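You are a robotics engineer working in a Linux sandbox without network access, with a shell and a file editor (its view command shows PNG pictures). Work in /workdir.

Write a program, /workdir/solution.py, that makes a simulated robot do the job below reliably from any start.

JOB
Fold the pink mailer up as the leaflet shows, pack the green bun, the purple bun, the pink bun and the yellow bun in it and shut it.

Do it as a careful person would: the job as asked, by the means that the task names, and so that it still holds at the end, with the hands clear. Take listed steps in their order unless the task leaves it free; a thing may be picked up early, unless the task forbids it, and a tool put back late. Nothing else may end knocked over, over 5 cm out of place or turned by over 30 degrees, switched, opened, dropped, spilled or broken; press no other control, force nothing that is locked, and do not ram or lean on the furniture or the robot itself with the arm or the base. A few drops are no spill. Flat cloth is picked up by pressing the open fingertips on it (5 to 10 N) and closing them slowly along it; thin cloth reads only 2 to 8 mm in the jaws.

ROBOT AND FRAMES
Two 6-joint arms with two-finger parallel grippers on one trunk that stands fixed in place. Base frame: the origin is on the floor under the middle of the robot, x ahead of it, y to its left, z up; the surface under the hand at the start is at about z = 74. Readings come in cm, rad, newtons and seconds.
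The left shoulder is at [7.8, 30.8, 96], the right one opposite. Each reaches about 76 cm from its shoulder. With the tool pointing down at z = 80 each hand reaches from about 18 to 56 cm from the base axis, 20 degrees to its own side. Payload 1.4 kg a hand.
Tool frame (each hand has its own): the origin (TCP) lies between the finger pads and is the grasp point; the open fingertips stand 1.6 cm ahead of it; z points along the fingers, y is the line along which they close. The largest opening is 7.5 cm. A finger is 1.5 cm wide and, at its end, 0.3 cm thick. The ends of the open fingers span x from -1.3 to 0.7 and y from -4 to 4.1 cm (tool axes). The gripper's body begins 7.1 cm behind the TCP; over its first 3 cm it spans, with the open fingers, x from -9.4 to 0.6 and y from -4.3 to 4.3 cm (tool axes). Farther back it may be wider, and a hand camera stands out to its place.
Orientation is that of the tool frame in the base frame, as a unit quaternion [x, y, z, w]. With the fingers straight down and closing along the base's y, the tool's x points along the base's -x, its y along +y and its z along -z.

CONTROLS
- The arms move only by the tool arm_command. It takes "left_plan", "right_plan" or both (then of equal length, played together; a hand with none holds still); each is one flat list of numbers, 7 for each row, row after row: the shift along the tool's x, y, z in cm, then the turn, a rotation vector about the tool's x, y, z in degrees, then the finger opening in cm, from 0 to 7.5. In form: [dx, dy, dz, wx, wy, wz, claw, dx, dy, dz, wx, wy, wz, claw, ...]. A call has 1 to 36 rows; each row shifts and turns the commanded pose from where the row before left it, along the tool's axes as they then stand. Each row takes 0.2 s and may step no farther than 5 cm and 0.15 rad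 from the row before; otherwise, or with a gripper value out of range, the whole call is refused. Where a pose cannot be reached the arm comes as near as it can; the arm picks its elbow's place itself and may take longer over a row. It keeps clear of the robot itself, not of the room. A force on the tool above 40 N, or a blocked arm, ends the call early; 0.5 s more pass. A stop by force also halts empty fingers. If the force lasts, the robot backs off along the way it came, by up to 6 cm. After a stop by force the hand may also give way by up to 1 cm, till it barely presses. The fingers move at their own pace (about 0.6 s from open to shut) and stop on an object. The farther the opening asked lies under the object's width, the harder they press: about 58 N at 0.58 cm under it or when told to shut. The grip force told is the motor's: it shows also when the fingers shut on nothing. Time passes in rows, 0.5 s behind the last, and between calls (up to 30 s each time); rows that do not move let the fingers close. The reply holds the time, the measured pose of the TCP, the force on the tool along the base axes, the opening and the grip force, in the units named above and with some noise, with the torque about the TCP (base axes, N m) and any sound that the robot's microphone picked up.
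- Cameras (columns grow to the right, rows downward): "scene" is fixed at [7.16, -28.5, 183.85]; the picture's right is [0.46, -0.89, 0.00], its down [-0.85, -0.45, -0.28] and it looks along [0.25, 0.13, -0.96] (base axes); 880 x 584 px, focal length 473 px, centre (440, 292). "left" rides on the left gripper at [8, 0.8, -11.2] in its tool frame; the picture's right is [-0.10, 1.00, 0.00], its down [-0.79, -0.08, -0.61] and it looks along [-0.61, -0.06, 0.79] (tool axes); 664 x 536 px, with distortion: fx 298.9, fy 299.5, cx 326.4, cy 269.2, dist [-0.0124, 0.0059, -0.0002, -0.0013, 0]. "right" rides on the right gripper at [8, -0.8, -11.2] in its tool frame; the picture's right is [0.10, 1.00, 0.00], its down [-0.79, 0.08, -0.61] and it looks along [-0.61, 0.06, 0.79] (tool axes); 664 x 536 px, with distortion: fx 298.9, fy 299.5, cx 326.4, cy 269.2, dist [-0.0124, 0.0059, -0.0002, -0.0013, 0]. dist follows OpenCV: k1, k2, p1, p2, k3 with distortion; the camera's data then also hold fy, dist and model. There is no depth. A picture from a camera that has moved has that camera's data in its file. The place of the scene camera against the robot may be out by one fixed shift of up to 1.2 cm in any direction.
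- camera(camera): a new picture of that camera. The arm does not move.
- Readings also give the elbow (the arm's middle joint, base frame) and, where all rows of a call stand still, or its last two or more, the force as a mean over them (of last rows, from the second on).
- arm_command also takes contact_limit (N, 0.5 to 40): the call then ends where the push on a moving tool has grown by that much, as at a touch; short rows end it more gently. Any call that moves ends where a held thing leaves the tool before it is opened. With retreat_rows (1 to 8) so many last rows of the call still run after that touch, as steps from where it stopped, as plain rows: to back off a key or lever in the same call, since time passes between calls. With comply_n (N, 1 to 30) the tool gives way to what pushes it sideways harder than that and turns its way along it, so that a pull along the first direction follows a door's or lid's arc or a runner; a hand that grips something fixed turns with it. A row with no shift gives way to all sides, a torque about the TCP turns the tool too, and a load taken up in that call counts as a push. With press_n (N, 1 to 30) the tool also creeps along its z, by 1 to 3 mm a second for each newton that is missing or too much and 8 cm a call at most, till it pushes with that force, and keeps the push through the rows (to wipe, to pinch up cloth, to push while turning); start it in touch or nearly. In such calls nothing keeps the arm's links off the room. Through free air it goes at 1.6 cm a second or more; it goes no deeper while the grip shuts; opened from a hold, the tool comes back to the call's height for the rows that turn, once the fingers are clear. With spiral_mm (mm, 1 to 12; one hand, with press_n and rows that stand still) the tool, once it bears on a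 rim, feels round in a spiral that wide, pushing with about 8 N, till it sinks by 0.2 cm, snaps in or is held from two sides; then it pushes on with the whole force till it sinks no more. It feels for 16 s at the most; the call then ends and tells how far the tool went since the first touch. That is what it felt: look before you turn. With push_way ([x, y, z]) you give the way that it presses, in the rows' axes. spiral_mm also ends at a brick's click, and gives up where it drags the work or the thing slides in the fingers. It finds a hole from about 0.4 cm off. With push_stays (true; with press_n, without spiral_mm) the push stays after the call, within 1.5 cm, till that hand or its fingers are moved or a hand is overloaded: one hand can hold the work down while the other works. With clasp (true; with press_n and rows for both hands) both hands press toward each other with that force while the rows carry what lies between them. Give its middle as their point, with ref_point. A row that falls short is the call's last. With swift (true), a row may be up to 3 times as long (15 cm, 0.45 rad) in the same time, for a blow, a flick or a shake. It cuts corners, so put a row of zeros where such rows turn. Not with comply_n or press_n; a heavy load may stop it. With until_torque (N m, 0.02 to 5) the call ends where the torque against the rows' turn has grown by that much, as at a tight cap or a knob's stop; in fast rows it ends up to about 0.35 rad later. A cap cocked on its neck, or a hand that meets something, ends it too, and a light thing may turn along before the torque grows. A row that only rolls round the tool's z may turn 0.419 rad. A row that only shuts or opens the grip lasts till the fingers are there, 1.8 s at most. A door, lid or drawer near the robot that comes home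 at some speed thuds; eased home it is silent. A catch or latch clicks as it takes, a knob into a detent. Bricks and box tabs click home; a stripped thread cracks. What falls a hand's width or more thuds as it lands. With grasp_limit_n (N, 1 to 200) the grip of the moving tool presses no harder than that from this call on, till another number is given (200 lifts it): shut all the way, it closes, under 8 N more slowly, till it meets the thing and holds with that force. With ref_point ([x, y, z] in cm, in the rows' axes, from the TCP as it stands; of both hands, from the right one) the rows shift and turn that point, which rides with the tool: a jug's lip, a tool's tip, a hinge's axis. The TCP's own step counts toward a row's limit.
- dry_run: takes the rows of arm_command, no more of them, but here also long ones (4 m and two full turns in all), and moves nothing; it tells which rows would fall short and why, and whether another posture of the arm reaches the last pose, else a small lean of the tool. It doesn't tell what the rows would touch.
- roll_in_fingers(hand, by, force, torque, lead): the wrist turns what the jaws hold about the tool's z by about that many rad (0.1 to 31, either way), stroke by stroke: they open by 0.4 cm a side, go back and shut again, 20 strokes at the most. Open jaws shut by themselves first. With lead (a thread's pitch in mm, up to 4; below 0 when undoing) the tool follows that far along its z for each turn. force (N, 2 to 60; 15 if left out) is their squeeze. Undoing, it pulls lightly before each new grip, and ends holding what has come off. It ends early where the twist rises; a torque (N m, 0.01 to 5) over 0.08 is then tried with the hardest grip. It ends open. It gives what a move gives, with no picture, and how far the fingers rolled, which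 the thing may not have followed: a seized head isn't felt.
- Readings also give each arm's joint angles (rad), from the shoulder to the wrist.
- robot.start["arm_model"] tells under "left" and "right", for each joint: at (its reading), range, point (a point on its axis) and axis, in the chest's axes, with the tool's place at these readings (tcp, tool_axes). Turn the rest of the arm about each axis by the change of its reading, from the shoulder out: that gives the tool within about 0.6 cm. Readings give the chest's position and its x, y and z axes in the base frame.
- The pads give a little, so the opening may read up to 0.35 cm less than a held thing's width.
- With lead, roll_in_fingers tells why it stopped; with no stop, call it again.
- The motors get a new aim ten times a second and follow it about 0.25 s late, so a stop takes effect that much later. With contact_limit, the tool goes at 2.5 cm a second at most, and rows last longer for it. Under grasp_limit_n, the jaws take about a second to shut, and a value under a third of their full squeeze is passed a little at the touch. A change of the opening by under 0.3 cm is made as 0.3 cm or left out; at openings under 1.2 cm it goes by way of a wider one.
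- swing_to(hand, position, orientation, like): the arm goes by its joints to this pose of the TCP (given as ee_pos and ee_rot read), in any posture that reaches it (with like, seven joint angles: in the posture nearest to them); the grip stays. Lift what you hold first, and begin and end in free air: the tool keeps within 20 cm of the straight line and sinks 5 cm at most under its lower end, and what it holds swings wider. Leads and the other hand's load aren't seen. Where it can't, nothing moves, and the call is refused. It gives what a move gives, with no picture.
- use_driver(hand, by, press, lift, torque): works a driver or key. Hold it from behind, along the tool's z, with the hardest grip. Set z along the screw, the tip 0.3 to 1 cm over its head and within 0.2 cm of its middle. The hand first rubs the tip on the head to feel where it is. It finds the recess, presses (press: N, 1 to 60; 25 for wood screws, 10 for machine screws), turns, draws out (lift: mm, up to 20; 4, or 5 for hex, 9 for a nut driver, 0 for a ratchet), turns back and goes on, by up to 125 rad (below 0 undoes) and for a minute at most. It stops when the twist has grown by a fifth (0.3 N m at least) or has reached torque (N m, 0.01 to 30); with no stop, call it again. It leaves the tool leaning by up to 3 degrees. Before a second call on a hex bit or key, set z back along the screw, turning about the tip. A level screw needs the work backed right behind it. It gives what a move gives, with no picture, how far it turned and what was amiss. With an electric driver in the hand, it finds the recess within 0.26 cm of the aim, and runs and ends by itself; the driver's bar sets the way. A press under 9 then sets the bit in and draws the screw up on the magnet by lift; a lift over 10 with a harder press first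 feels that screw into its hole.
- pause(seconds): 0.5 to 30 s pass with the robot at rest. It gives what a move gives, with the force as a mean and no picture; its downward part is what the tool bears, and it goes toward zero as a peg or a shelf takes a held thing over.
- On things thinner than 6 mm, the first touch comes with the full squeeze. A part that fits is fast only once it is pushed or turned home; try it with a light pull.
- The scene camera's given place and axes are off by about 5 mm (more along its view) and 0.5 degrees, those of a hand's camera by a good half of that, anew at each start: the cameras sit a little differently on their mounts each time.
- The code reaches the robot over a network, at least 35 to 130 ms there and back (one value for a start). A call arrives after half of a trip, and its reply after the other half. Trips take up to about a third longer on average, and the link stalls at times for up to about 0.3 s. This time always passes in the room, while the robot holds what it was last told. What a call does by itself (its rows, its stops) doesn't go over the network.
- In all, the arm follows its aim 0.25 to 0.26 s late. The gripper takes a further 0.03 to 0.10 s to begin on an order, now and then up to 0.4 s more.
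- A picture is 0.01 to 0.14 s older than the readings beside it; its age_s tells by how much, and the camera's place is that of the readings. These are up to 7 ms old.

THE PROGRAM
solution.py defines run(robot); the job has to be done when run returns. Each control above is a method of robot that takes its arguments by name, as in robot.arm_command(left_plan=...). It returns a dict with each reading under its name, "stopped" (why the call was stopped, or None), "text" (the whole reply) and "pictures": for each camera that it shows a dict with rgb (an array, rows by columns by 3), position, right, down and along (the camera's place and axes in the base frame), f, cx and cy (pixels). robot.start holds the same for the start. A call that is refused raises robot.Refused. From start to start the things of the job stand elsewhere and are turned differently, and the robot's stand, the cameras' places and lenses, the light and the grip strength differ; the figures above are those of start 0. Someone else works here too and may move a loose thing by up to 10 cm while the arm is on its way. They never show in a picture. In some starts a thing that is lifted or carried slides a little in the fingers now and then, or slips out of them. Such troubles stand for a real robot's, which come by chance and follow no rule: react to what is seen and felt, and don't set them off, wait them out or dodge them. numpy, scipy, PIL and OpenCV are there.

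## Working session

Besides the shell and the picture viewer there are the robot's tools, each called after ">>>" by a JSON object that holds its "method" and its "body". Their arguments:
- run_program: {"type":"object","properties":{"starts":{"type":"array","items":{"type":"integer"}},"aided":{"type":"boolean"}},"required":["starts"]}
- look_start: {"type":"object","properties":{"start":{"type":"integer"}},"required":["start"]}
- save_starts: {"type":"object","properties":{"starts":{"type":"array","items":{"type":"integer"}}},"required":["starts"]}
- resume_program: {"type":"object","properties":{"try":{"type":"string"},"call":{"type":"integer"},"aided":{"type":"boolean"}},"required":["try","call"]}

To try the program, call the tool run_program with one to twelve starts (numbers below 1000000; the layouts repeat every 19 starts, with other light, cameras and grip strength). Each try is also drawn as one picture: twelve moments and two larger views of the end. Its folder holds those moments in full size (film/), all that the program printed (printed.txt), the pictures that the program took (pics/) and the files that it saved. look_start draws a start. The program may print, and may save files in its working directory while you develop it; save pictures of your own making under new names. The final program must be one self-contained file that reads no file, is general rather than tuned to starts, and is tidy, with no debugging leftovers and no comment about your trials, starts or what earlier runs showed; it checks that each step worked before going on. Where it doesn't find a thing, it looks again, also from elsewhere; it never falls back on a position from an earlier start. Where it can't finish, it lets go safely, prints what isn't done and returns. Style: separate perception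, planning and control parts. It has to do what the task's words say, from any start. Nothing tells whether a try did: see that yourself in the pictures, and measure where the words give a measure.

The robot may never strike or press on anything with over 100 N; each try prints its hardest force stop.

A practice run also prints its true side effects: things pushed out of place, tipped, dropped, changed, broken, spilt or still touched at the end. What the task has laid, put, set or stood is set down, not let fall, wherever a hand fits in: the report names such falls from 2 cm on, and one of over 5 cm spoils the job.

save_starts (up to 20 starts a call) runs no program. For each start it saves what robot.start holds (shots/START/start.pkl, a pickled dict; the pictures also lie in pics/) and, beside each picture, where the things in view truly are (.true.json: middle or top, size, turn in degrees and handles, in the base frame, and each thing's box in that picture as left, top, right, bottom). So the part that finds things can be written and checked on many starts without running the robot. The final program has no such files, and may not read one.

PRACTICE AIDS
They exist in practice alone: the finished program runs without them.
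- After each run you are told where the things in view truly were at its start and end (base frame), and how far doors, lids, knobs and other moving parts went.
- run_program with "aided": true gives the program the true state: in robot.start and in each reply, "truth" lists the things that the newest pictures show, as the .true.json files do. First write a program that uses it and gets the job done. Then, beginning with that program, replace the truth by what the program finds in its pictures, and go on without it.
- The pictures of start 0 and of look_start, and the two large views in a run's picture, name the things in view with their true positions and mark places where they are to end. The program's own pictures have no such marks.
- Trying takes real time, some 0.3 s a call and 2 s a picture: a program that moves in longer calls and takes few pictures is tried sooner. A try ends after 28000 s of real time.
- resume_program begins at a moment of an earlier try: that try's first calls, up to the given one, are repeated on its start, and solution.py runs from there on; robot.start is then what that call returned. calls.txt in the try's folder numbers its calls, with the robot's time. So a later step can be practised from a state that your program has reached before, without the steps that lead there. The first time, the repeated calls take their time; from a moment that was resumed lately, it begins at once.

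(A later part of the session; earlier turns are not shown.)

```bash
cd /workdir/dev; cat src/35_room.py src/37_plan.py
```

```text
# ======================================================================== planning: what is in the way

class Solid:
    """A union of convex parts, each given by its corners."""

    def __init__(self, parts):
        planes = [np.unique(ConvexHull(p).equations.round(5), axis=0) for p in parts]
        self.starts = np.cumsum([0] + [len(p) for p in planes[:-1]])
        self.planes = np.vstack(planes)
        self.corners = np.vstack(parts)

    def distance(self, points):
        """Distance of each point, below 0 inside (a little too small beyond the edges)."""
        heights = self.planes[:, :3] @ points.T + self.planes[:, 3:]
        return np.maximum.reduceat(heights, self.starts, axis=0).min(0)


def _finger():
    """One finger in the tool's frame with its pad at y = 0, from slices (z, least x, thickness)."""
    slices = [(TIP, -1.3, 0.3), (-1.3, -3.6, 0.95), (-3.0, -6.0, 1.7), (-4.2, -9.2, 2.6), (-6.6, -9.9, 2.6)]
    rings = [block((x, 0.65), (0, thick), [z]) for z, x, thick in slices]
    return Solid([np.vstack(pair) for pair in zip(rings, rings[1:])])


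FINGER = _finger()
PALM = Solid([block((-9.4, 0.6), (-4.3, 4.3), (-7.1, -9.0)), block((-7.6, -1.2), (-3.2, 3.2), (-9.0, -20.0)),
              block((-9.5, -7.6), (-2, 2), (-9.0, -10.5)), block((-1.2, 8.0), (-1.2, 1.2), (-11.6, -12.6)),
              apply(shift(8.45, 0, -12) @ turn("y", -38), block((-1.2, 1.2), (-2.0, 2.0), (-1.2, 1.2)))])
PLATE = Solid([block((-12, 16.2), (-43.5, 43.5), (79, 86.3)), block((2, 8), (-3, 3), (86, 190))])
PAD = 0.17


def hand_corners(width):
    finger = FINGER.corners + (0, width / 2 + PAD, 0)
    return np.vstack([PALM.corners, finger, finger * (1, -1, 1)])


def arm_balls(frames):
    """Centres and radii of balls that cover the arm behind the hand."""
    chains = [(1, (0, 0, 0), (0, 0, 26.4), 4.8, 5), (2, (-6, 0, 0), (-6, 0, 24.5), 4.2, 7), (3, (-2, 0, 7.4), (-8, 0, 7.4), 4.0, 3)]
    centres = np.vstack([apply(frames[i], np.linspace(a, b, n)) for i, a, b, _, n in chains])
    return centres, np.concatenate([[radius] * n for *_, radius, n in chains])


def hand_balls(pose, width):
    """Rough cover of the hand, for keeping the two hands apart."""
    y = width / 2 + 1
    balls = np.array([(-0.5, s * (y - 0.6), 0.3, 1.6) for s in (1, -1)] + [(-2, s * y, -2.5, 2.8) for s in (1, -1)]
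                     + [(x, s * max(y, 2), -6, 3.3) for s in (1, -1) for x in (-1.7, -7.3)]
                     + [(-4.4, 0, z, 4.0) for z in (-10, -13.5, -17)] + [(3, 0, -11.8, 2.0), (8.2, 0, -11.8, 2.6)])
    return apply(pose, balls[:, :3]), balls[:, 3]


def gap_to_points(pose, width, points, fingers=True):
    """Least distance from the hand to any of the points; card between the pads doesn't count."""
    local = apply(inverse(pose), points)
    local = local[(np.abs(local - (0, 0, -9)) < (13, 10, 14)).all(1)]
    if not len(local):
        return 3.0
    gap = PALM.distance(local).min()
    local[:, 1] = np.abs(local[:, 1]) - width / 2 - PAD
    local = local[(local[:, 1] > (0.25 if width < 1 else -3)) | (local[:, 2] < -6.6)]
    return min(gap, FINGER.distance(local).min()) if fingers and len(local) else gap


def gap_to_balls(centres, radii, points, sizes=0.0):
    square = (centres ** 2).sum(1)[:, None] + (points ** 2).sum(1) - 2 * centres @ points.T
    if np.isscalar(sizes):
        return float((np.sqrt(np.maximum(square.min(1), 0)) - radii).min()) - sizes
    return float((np.sqrt(np.maximum(square, 0)) - radii[:, None] - sizes).min())


def whole_arm_balls(frames, width):
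    return tuple(np.concatenate(pair) for pair in zip(arm_balls(frames), hand_balls(frames[-1], width)))


def joint_margin(q):
    return -90.0 if q is None else float(np.degrees(np.minimum(q - JOINT_LOW, JOINT_HIGH - q).min()))


class Room:
    """What one arm has to keep clear of: the table, the robot's own stand and other arm, and things given as points."""

    def __init__(self, cal, points, other_arm=None, load=0.0):
        self.cal, self.points, self.other_arm, self.load = cal, points, other_arm, load

    def gaps(self, q, width):
        frames = self.cal.frames(q)
        pose = frames[-1]
        centres, radii = whole_arm_balls(frames, width)
        corners = apply(pose, hand_corners(width))
        gaps = {"table": min(corners[:, 2].min(), (centres[:15, 2] - radii[:15]).min(), pose[2, 3] - 0.6 * self.load) - TABLE,
                "stand": min(PLATE.distance(corners).min(), (PLATE.distance(centres[5:]) - radii[5:]).min()) - 0.5,
                "hand": gap_to_points(pose, width, self.points),
                "arm": gap_to_balls(centres[:15], radii[:15], self.points)}
        if self.load:
            gaps["load"] = gap_to_balls(pose[None, :3, 3], self.load, self.points)
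        if self.other_arm is not None:
            gaps["other arm"] = gap_to_balls(centres, radii, *self.other_arm) - 1.0
        return gaps

    def gap(self, q, width):
        return min(self.gaps(q, width).values())

    def _free(self, a, b, width, ends, safe):
        """The postures and their gaps along a straight joint-space line, or None if it isn't free."""
        span = float(np.abs(b - a) @ (45, 45, 35, 25, 20, 12)) + 1e-9
        way, s = [], 0.0
        while True:
            q = a + (b - a) * s
            gap = self.gap(q, width)
            need = min([safe] + [g - 0.2 + 4 * np.linalg.norm(q - end) for end, g in ends])
            if gap < need:
                return None
            way.append((q, gap))
            if s == 1.0:
                return way
            s = min(1.0, s + float(np.clip(1.5 * gap, 1.0, 4.0)) / span)

    def _detours(self, q):
        pose = self.cal.frames(q)[-1]
        inward = np.r_[0.4 * ((30, 32 * SIDE[self.cal.hand]) - pose[:2, 3]), 14]
        tried = [shift(0, 0, up) @ pose @ shift(0, 0, -back) for up, back in ((5, 0), (11, 0), (20, 0), (0, 2), (0, 5), (0, 10), (3, 3), (8, 8))]
        tried += [shift(*inward) @ pose, shift(-7, 0, 8) @ pose, shift(0, 8 * SIDE[self.cal.hand], 7) @ pose]
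        return [self.cal.joints_for(p) for p in tried]

    def route(self, begin, end, width):
        """Postures, each with its gap, along a free way between two postures; None if none is found."""
        for safe in (2.5, 1.4, 0.6):
            way = self._route(begin, end, width, safe)
            if way is not None:
                return way
        return None

    def _route(self, begin, end, width, safe):
        ends = [(q, self.gap(q, width)) for q in (begin, end)]
        direct = self._free(begin, end, width, ends, safe)
        if direct is not None:
            return direct
        hand, random = self.cal.hand, np.random.default_rng(0)
        nodes = self._detours(begin) + self._detours(end) + self._detours((begin + end) / 2)
        nodes += [self.cal.joints_for(place((x, y * SIDE[hand], 104), aim((0.4, 0, -1), (-1, 0, 0)))) for x, y in ((30, 42), (34, 22))]
        edges = {}
        for _ in range(4):
            nodes = [q for q in nodes if joint_margin(q) > 1 and self.gap(q, width) > 0.4 * safe]
            points = np.array([begin, end] + nodes)
            lengths = np.linalg.norm(points[:, None] - points, axis=2) + 0.05
            while True:
                for (i, j), way in edges.items():
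                    lengths[i, j] *= way is not None
                before = dijkstra(lengths, indices=0, return_predecessors=True)[1]
                path = [1]
                while path[-1] > 0:
                    path.append(before[path[-1]])
                if path[-1] < 0:
                    break
                steps = list(zip(path[:0:-1], path[-2::-1]))
                for i, j in sorted(steps, key=lambda step: step[1] != 1):
                    if (i, j) not in edges:
                        edges[i, j] = self._free(points[i], points[j], width, ends, safe)
                    if edges[i, j] is None:
                        break
                else:
                    return [stop for step in steps for stop in edges[step]]
            nodes += [q + random.normal(0, 0.3, 6) for q in (begin, end, (begin + end) / 2) for _ in range(8)]
        return None


# ======================================================================== planning: holds and places

def rest_after(peak):
    """The angle to which a crease springs back after it has been held at this one."""
    return 0.625 * (peak - 6)


def between(a, b, count):
    """States of the mailer from just after a up to b."""
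    return [Mailer(blend(a.pose, b.pose, s), {n: a.angles[n] + s * (b.angles[n] - a.angles[n]) for n in SHAPES})
            for s in np.arange(1, count + 1) / count]


def mirrored(hand, x, y, yaw):
    """A place on the table that is given for the right hand."""
    return on_table(x, -SIDE[hand] * y, -SIDE[hand] * yaw)


class Grip:
    """A hand's hold on both faces of a flap, given on the flat blank for the right hand."""

    def __init__(self, hand, panel, point, way, camera_way):
        flip = np.array([1, -SIDE[hand], 1])
        self.hand, self.panel = hand, panel
        self.local = place(flip * (*point, CARD / 2), aim(flip * (*way, 0), flip * (*camera_way, 0)))

    def pose(self, mailer):
        return mailer.frame(self.panel) @ self.local


def ear_grip(hand, wall, slant=38, high=4.25, out=3.5):
    """From the side, slanting down toward the wall's crease, with the camera on that crease's side."""
    x = 1 if wall == "back" else -1
    return Grip(hand, "%s %s ear" % (hand, wall), (x * (HALF_DEPTH + high), -12.5 - out), (-x * sind(slant), cosd(slant)), (-x, 0))


def scoop_grip(hand):
    """On a back ear that has only just left the table."""
    return ear_grip(hand, "back", 20, 3.25, 3.2)


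def wall_grip(hand, slant=10, along=9.3):
    """From above on the front wall, toward the hand's own end."""
    return Grip(hand, "front", (-HALF_DEPTH - 4.9, -along), (cosd(slant), sind(slant)), (0, -1))


def wing_grip(hand, slant=42):
    """From the side, slanting down, with the camera below."""
    return Grip(hand, hand + " wing", (17.4, -15.4), (-sind(slant), cosd(slant)), (-1, 0))


def tuck_grip(hand, slant=65):
    """From the side, slanting down, with the camera above."""
    return Grip(hand, "tuck", (25.6, -9.4), (-cosd(slant), sind(slant)), (0, 1))


def upright(hand, roll=0, forward=0, inward=0):
    """Tool pointing down, rolled so that its camera goes outward, with its tip leaning forward and inward."""
    s = SIDE[hand]
    return turn("x", -s * inward) @ turn("y", -forward) @ aim((0, 0, -1), (-cosd(roll), s * sind(roll), 0))


class World:
    """What is known of the things on the table, and how well a move would fit among them."""
    AMPLE = 1.5

    def __init__(self, cal):
        self.cal = cal
        self.mailer = None
        self.leaflet = np.zeros((0, 3))
        self.table_edge, self.table_sides = 26.0, dict.fromkeys(HANDS, 54.0)
        self.buns = {}

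    def things(self, without=()):
        return np.vstack([self.leaflet] + [apply(pose, BUN_DOTS) for name, pose in self.buns.items() if name not in without])

    def arm(self, hand, pose, width):
        q = self.cal[hand].joints_for(pose)
        return None if q is None else whole_arm_balls(self.cal[hand].frames(q), width)

    def hand_score(self, hand, mailer, pose, width=0.0, other_arm=None, touching=False, without=()):
        """About the least room (cm) that the arm has; ten degrees to a joint's end count as one cm."""
        q = self.cal[hand].joints_for(pose)
        margin = joint_margin(q)
        if margin < -10:
            return margin / 10
        card = mailer.dots(without)
        card = card[apply(inverse(pose), card)[:, 2] < (-1.5 if touching else -0.5)]
        gaps = Room(self.cal[hand], np.vstack([card, self.things(without)]), other_arm).gaps(q, width)
        gaps["hand"] += 1.0
        gaps["table"] += 2.0 if touching else 0.5
        return min(self.AMPLE, margin / 10, *gaps.values())

    def best_pose(self, hand, poses, width, other_arm, touching=False):
        """The first of the poses that has the most room, after its score."""
        scored = [(self.hand_score(hand, self.mailer, pose, width, other_arm, touching) - 0.01 * i, pose) for i, pose in enumerate(poses)]
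        return max(scored, key=lambda found: found[0])

    def reach_score(self, hand, mailer, poses, other_arm=None):
        """The same for a hand whose room at the mailer itself doesn't depend on where that stands."""
        card, room, scores = mailer.dots()[::3], Room(self.cal[hand], self.things(), other_arm), [self.AMPLE]
        for pose in poses:
            q = self.cal[hand].joints_for(pose)
            scores.append(joint_margin(q) / 10)
            if scores[-1] > -1:
                gaps = dict(room.gaps(q, 2.0), table=self.AMPLE)
                scores += [*gaps.values(), gap_to_balls(*arm_balls(self.cal[hand].frames(q)), card)]
        return min(scores)

    def stand_score(self, mailer):
        """The least room (cm) between the mailer and the other things or the table's edge."""
        dots = mailer.dots()[::2]
        base = apply(mailer.pose, DOTS["base"][:4])
        near = cKDTree(self.things()).query(dots, distance_upper_bound=4)[0].min() - 1.0
        near = min(near, Solid([np.vstack([self.leaflet, self.leaflet - (0, 0, 20)])]).distance(dots).min() - 1.0)
        return min(self.AMPLE, near, PLATE.distance(dots).min(), base[:, 0].min() - self.table_edge + 1.5)

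    def best_stand(self, hand, wish, score):
        """The place near the wished one (given for the right hand) that `score` likes best."""
        def rated(change):
            return score(mirrored(hand, *(np.array(wish) + change))) - 0.02 * np.linalg.norm(change * (1, 0.7, 0.4))

        change = np.zeros(3)
        for step in (4.0, 2.0, 2.0, 1.0, 1.0):
            steps = [np.array(s) * (1, 2, 3) * step for s in itertools.product((0, -1, 1), repeat=3) if np.abs(s).sum() < 3]
            change = max((change + s for s in steps), key=rated)
        note("stand", np.array(wish), np.array(wish) + change, "%.2f" % score(mirrored(hand, *(np.array(wish) + change))))  # DEV
        return mirrored(hand, *(np.array(wish) + change))

    def held_score(self, grip, states, approach=0.0):
        """Room for a hand that holds a flap through these states, and for its way to the first."""
        wing = [grip.hand + " wing"] * ("back" in grip.panel)
        scores = [min(self.hand_score(grip.hand, m, grip.pose(m), without=wing), self.stand_score(m)) for m in states]
        if approach:
            scores.append(self.hand_score(grip.hand, states[0], grip.pose(states[0]) @ shift(0, 0, -approach), 3.0))
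        return min(scores)


POKE_WIDTH, POKE_LEAN, SCOOP_ANGLE, SCOOP_WIDTH = 5.0, 8.0, 48.0, 2.4


def poke_pose(hand, mailer, out, height):
    """The outer finger's tip beside the back ear's end, `out` from the ear's crease."""
    s = SIDE[hand]
    return mailer.pose @ place((7.9, s * (12.5 + out), height), upright(hand, inward=POKE_LEAN), (0, s * (POKE_WIDTH / 2 + PAD), TIP))


def scoop_poses(grip, mailer):
    """Beside the raised ear, and with the ear between the fingers."""
    pose = grip.pose(mailer.folded({grip.panel: SCOOP_ANGLE}))
    return shift(*mailer.pose[:3, :3] @ (0, 4 * SIDE[grip.hand], 0)) @ pose, pose


def pressing_poses(hand, mailer, spots, rolls=(0, 40, 90, -40)):
    """The fingertips on the flat card."""
    for (x, y), roll, forward in itertools.product(spots, rolls, (0, 18)):
        if roll == 0 or forward == 0:
            yield mailer.pose @ place((x, y, CARD), upright(hand, roll, forward), (0.65 * (forward > 0), 0, TIP))


def plan_scoop(world, hand):
    """The room that this hand has for scooping its back ear up, and the pose in which the other holds the blank meanwhile."""
    mailer, helper = world.mailer, OTHER[hand]
    beside, around = scoop_poses(scoop_grip(hand), mailer)
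    poses = (poke_pose(hand, mailer, 5.5, 2.5), poke_pose(hand, mailer, 5.5, 0), shift(0, 0, 2) @ beside, around)
    room = min(world.hand_score(hand, mailer, pose, POKE_WIDTH, touching=True) for pose in poses)
    score, hold = world.best_pose(helper, pressing_poses(helper, mailer, [(7.9, y * SIDE[helper]) for y in (7, 3)]), 4.0,
                                  world.arm(hand, poke_pose(hand, mailer, 3, 0), 5.0), touching=True)
    return min(room, score) + 0.01 * SIDE[hand] * yaw_of(mailer.pose), hand, hold


def lift_states(grip, mailer, peak):
    return [mailer.folded({"back": a, grip.panel: SCOOP_ANGLE - a / 5}) for a in (0, peak / 2, peak)]


def crease_states(grip, mailer, peak):
    """On the way to a deep fold the held ear is bent back a little, which keeps the hand off the table."""
    wall = HINGES[grip.panel][0]
    return [mailer.folded({wall: a, grip.panel: -14 * np.clip((a - peak + 40) / 40, 0, 1)}) for a in (90, peak - 32, peak - 16, peak)]


PUSHES = {"back ear": ((7.15, 15.7), (104, 50), (50, 50)), "front ear": ((-7.15, 15.7), (55, 58), (70, 47)),
          "wing": ((16.6, 15.6), (100, 45), (45, 40))}
SHUT_TIPS = block((-1.3, 0.65), (-0.47, 0.47), [TIP])


def handed(hand, pose):
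    """A pose that is given for the right hand, mirrored for the left."""
    flip = np.diag([1, -SIDE[hand], 1, 1])
    return flip @ pose @ flip


def touch_pose(frame, spot, attitude, lead):
    """The shut fingertips against a panel's outer face, at a spot given on the flat blank, or by `lead` beyond."""
    attitude, middle = shift(*-attitude[:3, 3]) @ attitude, SHUT_TIPS.mean(0)
    ahead = (apply(attitude, SHUT_TIPS - middle) @ frame[:3, 2]).max()
    return place(apply(frame, (*spot, lead - ahead)), attitude, middle)


def push_pose(hand, mailer, kind, angle, lead=0.0):
    """On an ear or a wing that is folded by this angle. The table gives the spot, and the tool's heading and slope at first and last."""
    flap, share = hand + " " + kind, np.clip(angle / 150, 0, 1)
    (x, y), first, last = PUSHES[kind]
    heading, slope = (1 - share, share) @ np.array([first, last])
    attitude = handed(hand, turn("z", heading) @ aim((cosd(slope), 0, -sind(slope)), (0, 0, -1)) @ turn("z", 108))
    return touch_pose(mailer.folded({flap: angle}).frame(flap), (x, SIDE[hand] * y), mailer.pose @ attitude, lead)


ON_LID, ON_TUCK, OFF_MIDDLE = 3.1, 3.8, 2.0


def backstop_pose(hand, mailer, lead=0.0):
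    """The shut fingertips against the back wall, from the hand's own side."""
    attitude = handed(hand, turn("z", 108) @ aim((cosd(23), 0, -sind(23)), (0, 0, -1)) @ turn("z", 96))
    return touch_pose(mailer.frame("back"), (HALF_DEPTH + 4.8, (OFF_MIDDLE - 0.5) * SIDE[hand]), mailer.pose @ attitude, lead)


def ridge_point(mailer, lid, tuck, beyond):
    """A point on the outer face of the tuck, `beyond` its crease, or on the lid for a distance below 0."""
    state = Mailer(np.eye(4), dict(mailer.angles, lid=lid, tuck=tuck))
    return apply(state.frame("tuck" if beyond > 0 else "lid"), (21.41 + beyond, 0, 0))


def ridge_tip(hand, beyond, opening):
    """The edge of the front fingertip in the tool's frame, or of the rear one for a distance below 0."""
    return -0.3, -np.sign(beyond) * SIDE[hand] * (opening / 2 + PAD), TIP


def ridge_row(hand, mailer, lid, tuck, beyond, lean, opening):
    """The fingers astride the tuck's crease: the front tip is on that point of the tuck, or the rear one on the lid."""
    point = ridge_point(mailer, lid, tuck, beyond) - (0, SIDE[hand] * OFF_MIDDLE, 0)
    return mailer.pose @ place(point, upright(hand, 90, lean), ridge_tip(hand, beyond, opening)), opening


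def wedge_row(hand, mailer, lid, tuck, clear=0.0):
    """The front tip on the tuck, and the rear one so much clear of the lid."""
    span = ridge_point(mailer, lid, tuck, -ON_LID) + clear * np.array([cosd(lid), 0, sind(lid)]) - ridge_point(mailer, lid, tuck, ON_TUCK)
    return ridge_row(hand, mailer, lid, tuck, ON_TUCK, np.degrees(np.arctan2(span[2], span[0])), np.linalg.norm(span) - 2 * PAD)


def closing_rows(hand, mailer):
    """The way that shuts the lid: (pose, opening, the fingertip that steers: 1 for the front one, -1 for the rear one, 0 for none)."""
    rows = [(*ridge_row(hand, mailer, lid, tuck, ON_TUCK, lean, 6.5), 1) for lid, tuck, lean in ((0, 42, 10), (5, 52, 6), (14, 63, 2), (21, 74, -2))]
    rows += [(*wedge_row(hand, mailer, *row), 1) for row in ((25, 82, 1.0), (28, 88, 0.8), (30, 94, 0.5), (32, 100, 0.2), (33, 105, 0))]
    rows += [(*wedge_row(hand, mailer, *row), -1) for row in ((35, 110), (40, 112), (46, 113), (52, 113), (58, 113))]
    return rows + [(*ridge_row(hand, mailer, lid, 0, -ON_LID, lean, opening), -1 * (lid < 85)) for lid, lean, opening in
                   ((63, 35, 3.7), (68, 32, 3.7), (73, 22, 3.9), (78, 10, 4.2), (84, 4, 4.4), (89, 0, 4.4), (93, 0, 4.4))]


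def end_state(hand, mailer, outer, rolled):
    """The mailer with one end's outer wall raised and its inner wall rolled over by so much in all."""
    return mailer.folded({hand + " outer": outer, hand + " top": rolled / 2, hand + " inner": rolled / 2})


def end_push_row(hand, mailer, outer, rolled, reach, lean, along=-0.5):
    """The shut fingertips under the inner wall, `reach` beyond its crease."""
    s = SIDE[hand]
    point = apply(inverse(mailer.pose) @ end_state(hand, mailer, outer, rolled).frame(hand + " inner"), (along, s * (19.8 + reach), 0))
    return mailer.pose @ place(point, upright(hand, 0, 28, lean), (-0.3, -s * 0.47, TIP)), 0.0


def roll_row(hand, mailer, outer, rolled, reach, along=-0.5):
    """One fingertip on the inner wall, `reach` beyond its crease, and the other on the outer wall."""
    s = SIDE[hand]
    inner = apply(inverse(mailer.pose) @ end_state(hand, mailer, outer, rolled).frame(hand + " inner"), (along, s * (19.8 + reach), 0))
    low = min(4.3, inner[2])
    inward, up = HALF_LENGTH + CARD / 2 + low * cosd(outer) - s * inner[1], inner[2] - low * sind(outer)
    lean = np.degrees(np.arctan2(up, inward))
    span = np.hypot(inward, up) - 0.4 * sind(lean)
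    return mailer.pose @ place(inner, upright(hand, 0, 28, lean), (-0.3, -s * (span / 2 + 0.3 * sind(lean)), TIP)), span


ROLL = ((82, 40, 4.4), (84, 55, 4.4), (85, 75, 4.4), (85, 95, 4.4), (85, 110, 4.5), (85, 125, 4.7), (86, 140, 5.0), (87, 155, 5.3),
        (88, 162, 5.3))


def ears_pose(hand, mailer, height):
    """The fingers astride both ears of the hand's own end."""
    return mailer.pose @ place((-0.3, SIDE[hand] * 12.5, height), upright(hand, 0, 35))


def seat_pose(hand, mailer, height):
    """The shut fingertips over the top of a rolled end wall."""
    return mailer.pose @ place((0, SIDE[hand] * 12.3, height), upright(hand, 0, 28), (0.65, 0, TIP))


def watch_poses(hand, point):
    """Places from which the hand's camera has the point well in view."""
    for around, height, far in itertools.product((50, 70, 30, 90), (24, 30), (20, 14)):
        way = np.array([cosd(around), -SIDE[hand] * sind(around), 0])
        yield place(point - far * way + (0, 0, height), aim(0.45 * way + (0, 0, -1), -way))
```

```bash
cd /workdir/dev; cat src/00_geometry.py src/10_arm.py src/20_mailer.py src/33_things.py
```

```text
"""Fold a roll-end mailer, pack four buns in it and shut it (cm, degrees unless said)."""
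import itertools
import re

import cv2
import numpy as np
from scipy.ndimage import map_coordinates
from scipy.optimize import least_squares
from scipy.sparse.csgraph import dijkstra
from scipy.spatial import ConvexHull, cKDTree
from scipy.spatial.transform import Rotation

HANDS = ("left", "right")
CAMERAS = ("left", "right", "scene")
SIDE = {"left": 1, "right": -1}
OTHER = {"left": "right", "right": "left"}
TABLE = 74.0


class Unfinished(Exception):
    """The job cannot be brought to its end."""


class Setback(Exception):
    """A move went wrong; its step may be tried again."""


# ======================================================================== geometry

def sind(a):
    return np.sin(np.radians(a))


def cosd(a):
    return np.cos(np.radians(a))


def unit(v):
    v = np.asarray(v, float)
    return v / np.linalg.norm(v)


def shift(x, y, z):
    m = np.eye(4)
    m[:3, 3] = x, y, z
    return m


def spin(axis, rad):
    """Turn about the x (0), y (1) or z (2) axis."""
    m = np.eye(4)
    j, k = (axis + 1) % 3, (axis + 2) % 3
    m[j, j] = m[k, k] = np.cos(rad)
    m[k, j] = np.sin(rad)
    m[j, k] = -m[k, j]
    return m


def turn(axis, degrees):
    return spin("xyz".index(axis), np.radians(degrees))


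def twist(x):
    """Pose from a shift and a rotation vector in degrees."""
    m = shift(*x[:3])
    m[:3, :3] = cv2.Rodrigues(np.radians(np.asarray(x[3:6], float)))[0]
    return m


def untwist(m):
    return np.r_[m[:3, 3], Rotation.from_matrix(m[:3, :3]).as_rotvec(degrees=True)]


def inverse(m):
    out = np.eye(4)
    out[:3, :3] = m[:3, :3].T
    out[:3, 3] = -m[:3, :3].T @ m[:3, 3]
    return out


def apply(m, points):
    return np.asarray(points, float) @ m[:3, :3].T + m[:3, 3]


def aim(z, x):
    """Orientation with its z along z and its x as near to x as can be."""
    z = unit(z)
    x = unit(np.asarray(x, float) - z * np.dot(x, z))
    m = np.eye(4)
    m[:3, :3] = np.stack([x, np.cross(z, x), z], 1)
    return m


def place(point, attitude, spot=(0, 0, 0)):
    """Tool pose that brings the tool's own point `spot` to `point`."""
    return shift(*point) @ attitude @ shift(*(-np.asarray(spot, float)))


def blend(a, b, s):
    m = a @ twist(np.r_[0, 0, 0, untwist(inverse(a) @ b)[3:] * s])
    m[:3, 3] = a[:3, 3] * (1 - s) + b[:3, 3] * s
    return m


def block(xs, ys, zs):
    return np.array([(x, y, z) for x in xs for y in ys for z in zs], float)


def on_table(x, y, yaw):
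    return shift(x, y, TABLE) @ turn("z", yaw)


def yaw_of(m):
    return np.degrees(np.arctan2(m[1, 0], m[0, 0]))


# ======================================================================== model of the arm

JOINT_LOW = np.array([-2.583, -1.536, 0.55, -1.536, 0.035, -2.059])
JOINT_HIGH = np.array([3.019, 2.059, 3.054, 1.536, 3.107, 2.059])
WRIST_TO_TCP = (4.4, 0.0, 16.63)
TIP = 1.6


def arm_foot(hand):
    return shift(6, 30 * SIDE[hand], 96)


def arm_frames(hand, q):
    """Frames of the six joints and of the tool."""
    s = SIDE[hand]
    frames = [arm_foot(hand) @ spin(2, -s * q[0])]
    for offset, axis, angle in (((2, 0, 0), 1, q[1]), ((0, 0, 26.4), 1, q[2]), ((-6, 0, 24.5), 1, q[3]),
                                ((0, 0, 7.4), 0, s * (np.pi / 2 - q[4])), ((0, 0, 0), 2, -s * q[5])):
        frames.append(frames[-1] @ shift(*offset) @ spin(axis, angle))
    return frames + [frames[-1] @ shift(*WRIST_TO_TCP)]


def arm_joints(hand, pose):
    """Joint angles for a tool pose, or None if it is too far."""
    s = SIDE[hand]
    wrist = pose[:3, 3] - pose[:3, :3] @ WRIST_TO_TCP - arm_foot(hand)[:3, 3]
    heading = np.arctan2(wrist[1], wrist[0])
    local = spin(2, -heading)[:3, :3] @ pose[:3, :3]
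    pitch = np.arctan2(local[0, 2], local[2, 2]) % (2 * np.pi)
    swing = -np.arcsin(np.clip(local[1, 2], -1, 1))
    rest = (spin(1, pitch) @ spin(0, swing))[:3, :3].T @ local
    out = np.hypot(wrist[0], wrist[1]) - 2 - 7.4 * np.sin(pitch)
    up = wrist[2] - 7.4 * np.cos(pitch)
    upper, fore, crank = 26.4, np.hypot(6, 24.5), np.arctan2(6, 24.5)
    cosine = (out * out + up * up - upper ** 2 - fore ** 2) / (2 * upper * fore)
    if abs(cosine) > 1:
        return None
    bend = np.arccos(cosine)
    lift = np.arctan2(out, up) - np.arctan2(fore * np.sin(bend), upper + fore * np.cos(bend))
    return np.array([-s * heading, lift, bend + crank, pitch - lift - bend - crank,
                     np.pi / 2 - s * swing, -s * np.arctan2(rest[1, 0], rest[0, 0])])


def wrist_load(hand, q):
    """Torque (N m) of the hand's weight on the two tilting joints of the wrist."""
    f = arm_frames(hand, q)
    centre = apply(f[5], (0, 0, 6))
    return np.array([np.cross(centre - f[i][:3, 3], (0, 0, -0.11)) @ axis
                     for i, axis in ((3, f[3][:3, 1]), (4, -SIDE[hand] * f[4][:3, 0]))])


class Calibration:
    """Relates the pose that an arm reads to the pose that its tool and camera truly have.

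    Unknowns: six joint offsets, the arm's foot (6), the camera's mount (6), the wrist's sag (2).
    """
    MEAN = np.r_[np.zeros(18), 0.5, 0.5]
    SPREAD = np.r_[0.3, 0.6, 0.6, 4, 3, 3, 2, 1, 1, 0.3, 0.7, 0.3, 0.35, 0.35, 0.35, 0.25, 0.25, 0.25, 0.2, 0.2]

    def __init__(self, hand, mount):
        self.hand = hand
        self.nominal_mount = mount
        self.x = self.MEAN.copy()
        self.views = []
        self.fingertips = None

    def _joint_error(self, q, x):
        error = x[:6].copy()
        error[3:5] += x[18:20] * wrist_load(self.hand, q)
        return np.radians(error)

    def _foot(self, x):
        foot = arm_foot(self.hand)
        return foot @ twist(x[6:12]) @ inverse(foot)

    def mount(self, x=None):
        x = self.x if x is None else x
        return shift(*x[12:15]) @ self.nominal_mount @ twist(np.r_[0, 0, 0, x[15:18]])

    def _tool(self, q, x):
        return self._foot(x) @ arm_frames(self.hand, q + self._joint_error(q, x))[-1]

    def frames(self, q):
        """The true frames of the joints and the tool at these readings."""
        return self._foot(self.x) @ np.array(arm_frames(self.hand, q + self._joint_error(q, self.x)))

    def true(self, read):
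        q = arm_joints(self.hand, read)
        return read if q is None else self._tool(q, self.x)

    def joints_for(self, pose):
        """The joint readings at which the tool truly has this pose."""
        q = arm_joints(self.hand, inverse(self._foot(self.x)) @ pose)
        return None if q is None else q - self._joint_error(q - np.radians(self.x[:6]), self.x)

    def read_for(self, pose):
        q = self.joints_for(pose)
        return pose if q is None else arm_frames(self.hand, q)[-1]

    def add(self, read, camera, covariance):
        """Take in a camera pose found in a picture, with its covariance in the camera's axes."""
        floor = np.diag([0.04, 0.04, 0.04, 0.08, 0.08, 0.08]) ** 2
        weight = np.linalg.cholesky(np.linalg.inv(covariance + floor)).T
        self.views.append((arm_joints(self.hand, read), inverse(camera), weight))
        self.solve()

    def solve(self):
        def residual(x):
            mount = self.mount(x)
            parts = [w @ untwist(found @ self._tool(q, x) @ mount) for q, found, w in self.views]
            if self.fingertips is not None:
                tips, seen = self.fingertips
                local = apply(inverse(mount), tips)
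                parts.append((local[:, :2] / local[:, 2:] - seen).ravel() / 0.003)
            return np.concatenate(parts + [(x - self.MEAN) / self.SPREAD])

        self.x = least_squares(residual, self.x, loss="soft_l1", f_scale=2.0, x_scale=self.SPREAD,
                               ftol=1e-4, max_nfev=20).x


# ======================================================================== model of the mailer
# The mailer's frame: origin on the table under the base's middle, x toward the lid, y to the left.

CARD = 0.3
HALF_DEPTH = 5.15
HALF_LENGTH = 12.84
WALL = 6.28
HALF_OUTLINE = np.array([
    (27.05, 0), (27.05, 9.23), (26.86, 10.0), (26.42, 10.63), (25.76, 11.06), (25.01, 11.25), (21.41, 11.25),
    (21.41, 11.75), (20.74, 11.76), (18.85, 17.1), (15.9, 17.1), (14.19, 15.87), (12.77, 14.44), (11.97, 13.07),
    (11.69, 11.8), (11.44, 11.8), (11.44, 12.55), (11.23, 12.55), (11.08, 14.77), (9.64, 17.25), (5.88, 17.25),
    (5.48, 16.87), (5.47, 12.55), (5.28, 12.55), (5.3, 19.19), (4.88, 19.19), (4.88, 19.82), (4.58, 25.94),
    (1.06, 25.94), (0.85, 26.2), (-0.85, 26.2), (-1.06, 25.94), (-4.58, 25.94), (-4.88, 19.82), (-4.88, 19.19),
    (-5.3, 19.19), (-5.28, 12.55), (-5.47, 12.55), (-5.48, 16.87), (-5.88, 17.25), (-9.64, 17.25),
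    (-11.08, 14.77), (-11.23, 12.55), (-11.42, 12.55), (-11.42, 1.09), (-10.95, 0.99), (-10.65, 0.76),
    (-10.43, 0.45), (-10.33, 0)])
OUTLINE = np.vstack([HALF_OUTLINE, HALF_OUTLINE[-2:0:-1] * (1, -1)])
SLOTS = [np.array([(-1.08, 11.98), (1.08, 11.98), (1.08, 12.42), (-1.08, 12.42)]) * (1, s) for s in (1, -1)]


class FlatBlank:
    """Signed distance (below 0 inside) to the outline of the flat blank."""
    DOTS, ORIGIN = 20, np.array([30.0, 40.0])

    def __init__(self):
        solid = np.zeros((80 * self.DOTS, 80 * self.DOTS), np.uint8)
        for polygon, value in [(OUTLINE, 1)] + [(slot, 0) for slot in SLOTS]:
            corners = np.round((polygon + self.ORIGIN)[:, ::-1] * self.DOTS * 16).astype(np.int32)
            cv2.fillPoly(solid, [corners], value, shift=4)
        inside, outside = (cv2.distanceTransform(m, cv2.DIST_L2, cv2.DIST_MASK_PRECISE) for m in (solid, 1 - solid))
        self.field = np.where(solid, 1 - inside, outside) / self.DOTS

    def distance(self, points):
        cells = (np.asarray(points)[..., :2] + self.ORIGIN) * self.DOTS
        return map_coordinates(self.field, [cells[..., 0], cells[..., 1]], order=1, mode="nearest")


BLANK = FlatBlank()


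def _panels():
    """Each panel's outline, and its hinge: parent, the way it lies out when flat, how far out its crease is."""
    def whole(half):
        return np.vstack([half, np.array(half)[::-1] * (1, -1)])

    rim = HALF_OUTLINE
    shapes = {"base": whole([(5.15, HALF_LENGTH), (-5.15, HALF_LENGTH)]),
              "front": whole([(-5.15, 12.5), (-11.42, 12.5), *rim[-5:-1]]),
              "back": whole([(11.43, 12.5), (5.15, 12.5)]),
              "lid": whole([(21.41, 11.7), (11.43, 11.7)]),
              "tuck": whole(rim[1:7])}
    hinges = {"front": ("base", (-1, 0), HALF_DEPTH), "back": ("base", (1, 0), HALF_DEPTH),
              "lid": ("back", (1, 0), 11.43), "tuck": ("lid", (1, 0), 21.41)}
    for side, s in SIDE.items():
        for name, parent, far, shape in (
                ("front ear", "front", 12.5, rim[17:23] * (-1, 1)), ("back ear", "back", 12.5, rim[17:23]),
                ("wing", "lid", 11.7, rim[8:15]),
                ("outer", "base", HALF_LENGTH, [(5.3, HALF_LENGTH), (5.3, 19.14), (-5.3, 19.14), (-5.3, HALF_LENGTH)]),
                ("top", side + " outer", 19.14, [(4.88, 19.14), (4.88, 19.8), (-4.88, 19.8), (-4.88, 19.14)]),
                ("inner", side + " top", 19.8, rim[26:34])):
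            shapes[side + " " + name] = np.array(shape) * (1, s)
            hinges[side + " " + name] = (parent, (0, s), far)
    return shapes, hinges


SHAPES, HINGES = _panels()


def along_rim(polygon, spacing):
    """Evenly spread points on a polygon's sides, with the direction of the side at each."""
    points, ways = [], []
    for a, b in zip(polygon, np.roll(polygon, -1, axis=0)):
        count = max(1, int(round(np.linalg.norm(b - a) / spacing)))
        points += [a + (b - a) * (i + 0.5) / count for i in range(count)]
        ways += [unit(b - a)] * count
    return np.array(points), np.array(ways)


def _dots(polygon):
    low, high = polygon.min(0), polygon.max(0)
    grid = [(x, y) for x in np.arange(low[0] + 0.6, high[0], 1.2) for y in np.arange(low[1] + 0.6, high[1], 1.2)
            if cv2.pointPolygonTest(polygon.astype(np.float32), (x, y), False) > 0]
    flat = np.vstack([polygon, along_rim(polygon, 0.7)[0], np.reshape(grid, (-1, 2))])
    return np.c_[flat, np.full(len(flat), CARD / 2)]


DOTS = {name: _dots(polygon) for name, polygon in SHAPES.items()}


def crease(name, angle):
    """How a panel is moved against its parent when it is folded by this angle."""
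    _, (x, y), far = HINGES[name]
    centre = np.array([x * far, y * far, CARD / 2])
    m = spin(0, np.radians(y * angle)) if y else spin(1, np.radians(-x * angle))
    m[:3, 3] = centre - m[:3, :3] @ centre
    return m


def lineage(name):
    """A panel and all those by which it hangs on the base."""
    return [name] + (lineage(HINGES[name][0]) if name in HINGES else [])


class Mailer:
    """Where the mailer stands and how far each crease is folded. The base's angle is its tilt about the back crease."""

    def __init__(self, pose, angles=None):
        self.pose = pose
        self.angles = dict(dict.fromkeys(SHAPES, 0.0), **(angles or {}))
        self._frames = {"base": pose @ shift(HALF_DEPTH, 0, 0) @ turn("y", self.angles["base"]) @ shift(-HALF_DEPTH, 0, 0)}

    def folded(self, changes):
        return Mailer(self.pose, dict(self.angles, **changes))

    def moved(self, pose):
        return Mailer(pose, self.angles)

    def locked(self):
        """The panels of the ends that are rolled over, and the walls that they hold."""
        ends = tuple(side for side in HANDS if self.angles[side + " top"] + self.angles[side + " inner"] > 170)
        return [name for name in SHAPES if name.startswith(ends) and not name.endswith("wing")] + ["front", "back"] * bool(ends)

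    def frame(self, name):
        """Takes a panel's points from the flat blank to the base frame."""
        if name not in self._frames:
            self._frames[name] = self.frame(HINGES[name][0]) @ crease(name, self.angles[name])
        return self._frames[name]

    def frames(self):
        return np.array([self.frame(name) for name in SHAPES])

    def dots(self, without=()):
        """Points all over the card."""
        return np.vstack([apply(self.frame(name), DOTS[name]) for name in SHAPES if name not in without])


BUN, BUN_HEIGHT = 4.8, 4.0
BUN_DOTS = block(np.linspace(-BUN / 2, BUN / 2, 5), np.linspace(-BUN / 2, BUN / 2, 5), np.linspace(0.3, BUN_HEIGHT, 4))


LEAFLET_WIDTH, LEAFLET_HEIGHT, LEAFLET_LEAN = 42.0, 30.6, 29.5


def leaflet_points(flat):
    """Points (across, up) of the leaning leaflet, from the middle of its foot."""
    return apply(turn("y", LEAFLET_LEAN), np.c_[np.zeros(len(flat)), flat])


def find_leaflet(views):
    """Where the middle of the leaflet's foot stands: its white margin is to be brighter than what is round it."""
    corners = np.array([(-1, 0), (1, 0), (1, 2), (-1, 2)]) * (LEAFLET_WIDTH / 2, LEAFLET_HEIGHT / 2)
    rim, ways = along_rim(corners, 2.5)
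    out = ways[:, ::-1] * (1, -1)
    best, steps = np.array([66.0, 0.0, 0.0]), [np.arange(-n, n + 1) for n in (9, 17, 4)]
    for size in (2.0, 0.8, 0.3):
        grid = best + np.stack(np.meshgrid(*steps), -1).reshape(-1, 3) * (size, size, 2.5 * size)
        poses = np.array([on_table(*g) for g in grid])
        score = np.zeros(len(grid))
        for view in views:
            paper = cv2.morphologyEx(view.paper, cv2.MORPH_CLOSE, np.ones((7, 7)))
            seen = []
            for sign in (-1, 1):
                points = np.einsum("kij,nj->kni", poses[:, :3, :3], leaflet_points(rim + sign * size * out))
                pixels, depth = view.project(points + poses[:, None, :3, 3])
                seen.append((sample(paper, pixels), sample(view.wood, pixels), view.holds(pixels) & (depth > 5)))
            (inner, bare, known), (outer, table, known_too) = seen
            score += ((inner * (1 - outer) * (1 + table) - bare) * known * known_too).sum(1)
        best, steps = grid[score.argmax()], [np.arange(-3, 4)] * 3
    return on_table(*best), float(score.max())


def leaflet_dots(pose):
    """Points all over the leaflet and its prop."""
    across = np.linspace(-LEAFLET_WIDTH / 2, LEAFLET_WIDTH / 2, 25)
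    face = leaflet_points(np.array([(y, h) for y in across for h in np.linspace(0.3, LEAFLET_HEIGHT, 18)]))
    ends = [(x, y, z) for y in across[[0, -1]] for x in np.arange(2, 17, 2) for z in np.arange(0.3, 1.7 * x, 2) if z < 18]
    return apply(pose, np.vstack([face, ends]))


def find_table(views):
    """The least x at which the table top is seen, and how far it is seen to reach on each hand's side."""
    xs, ys = np.arange(6, 60, 0.5), np.arange(-64, 64, 0.5)
    ground = np.stack(np.meshgrid(xs, ys, [TABLE], indexing="ij"), -1)[:, :, 0]
    seen = np.zeros(ground.shape[:2], bool)
    for view in views:
        pixels, depth = view.project(ground)
        seen |= (sample(view.wood, pixels) > 0.5) & view.holds(pixels) & (depth > 5)
    wide = ys[seen.sum(0) > 20]
    return float(xs[np.argmax(seen.sum(1) > 25)]), {"left": wide.max(initial=50), "right": -wide.min(initial=-50)}
```

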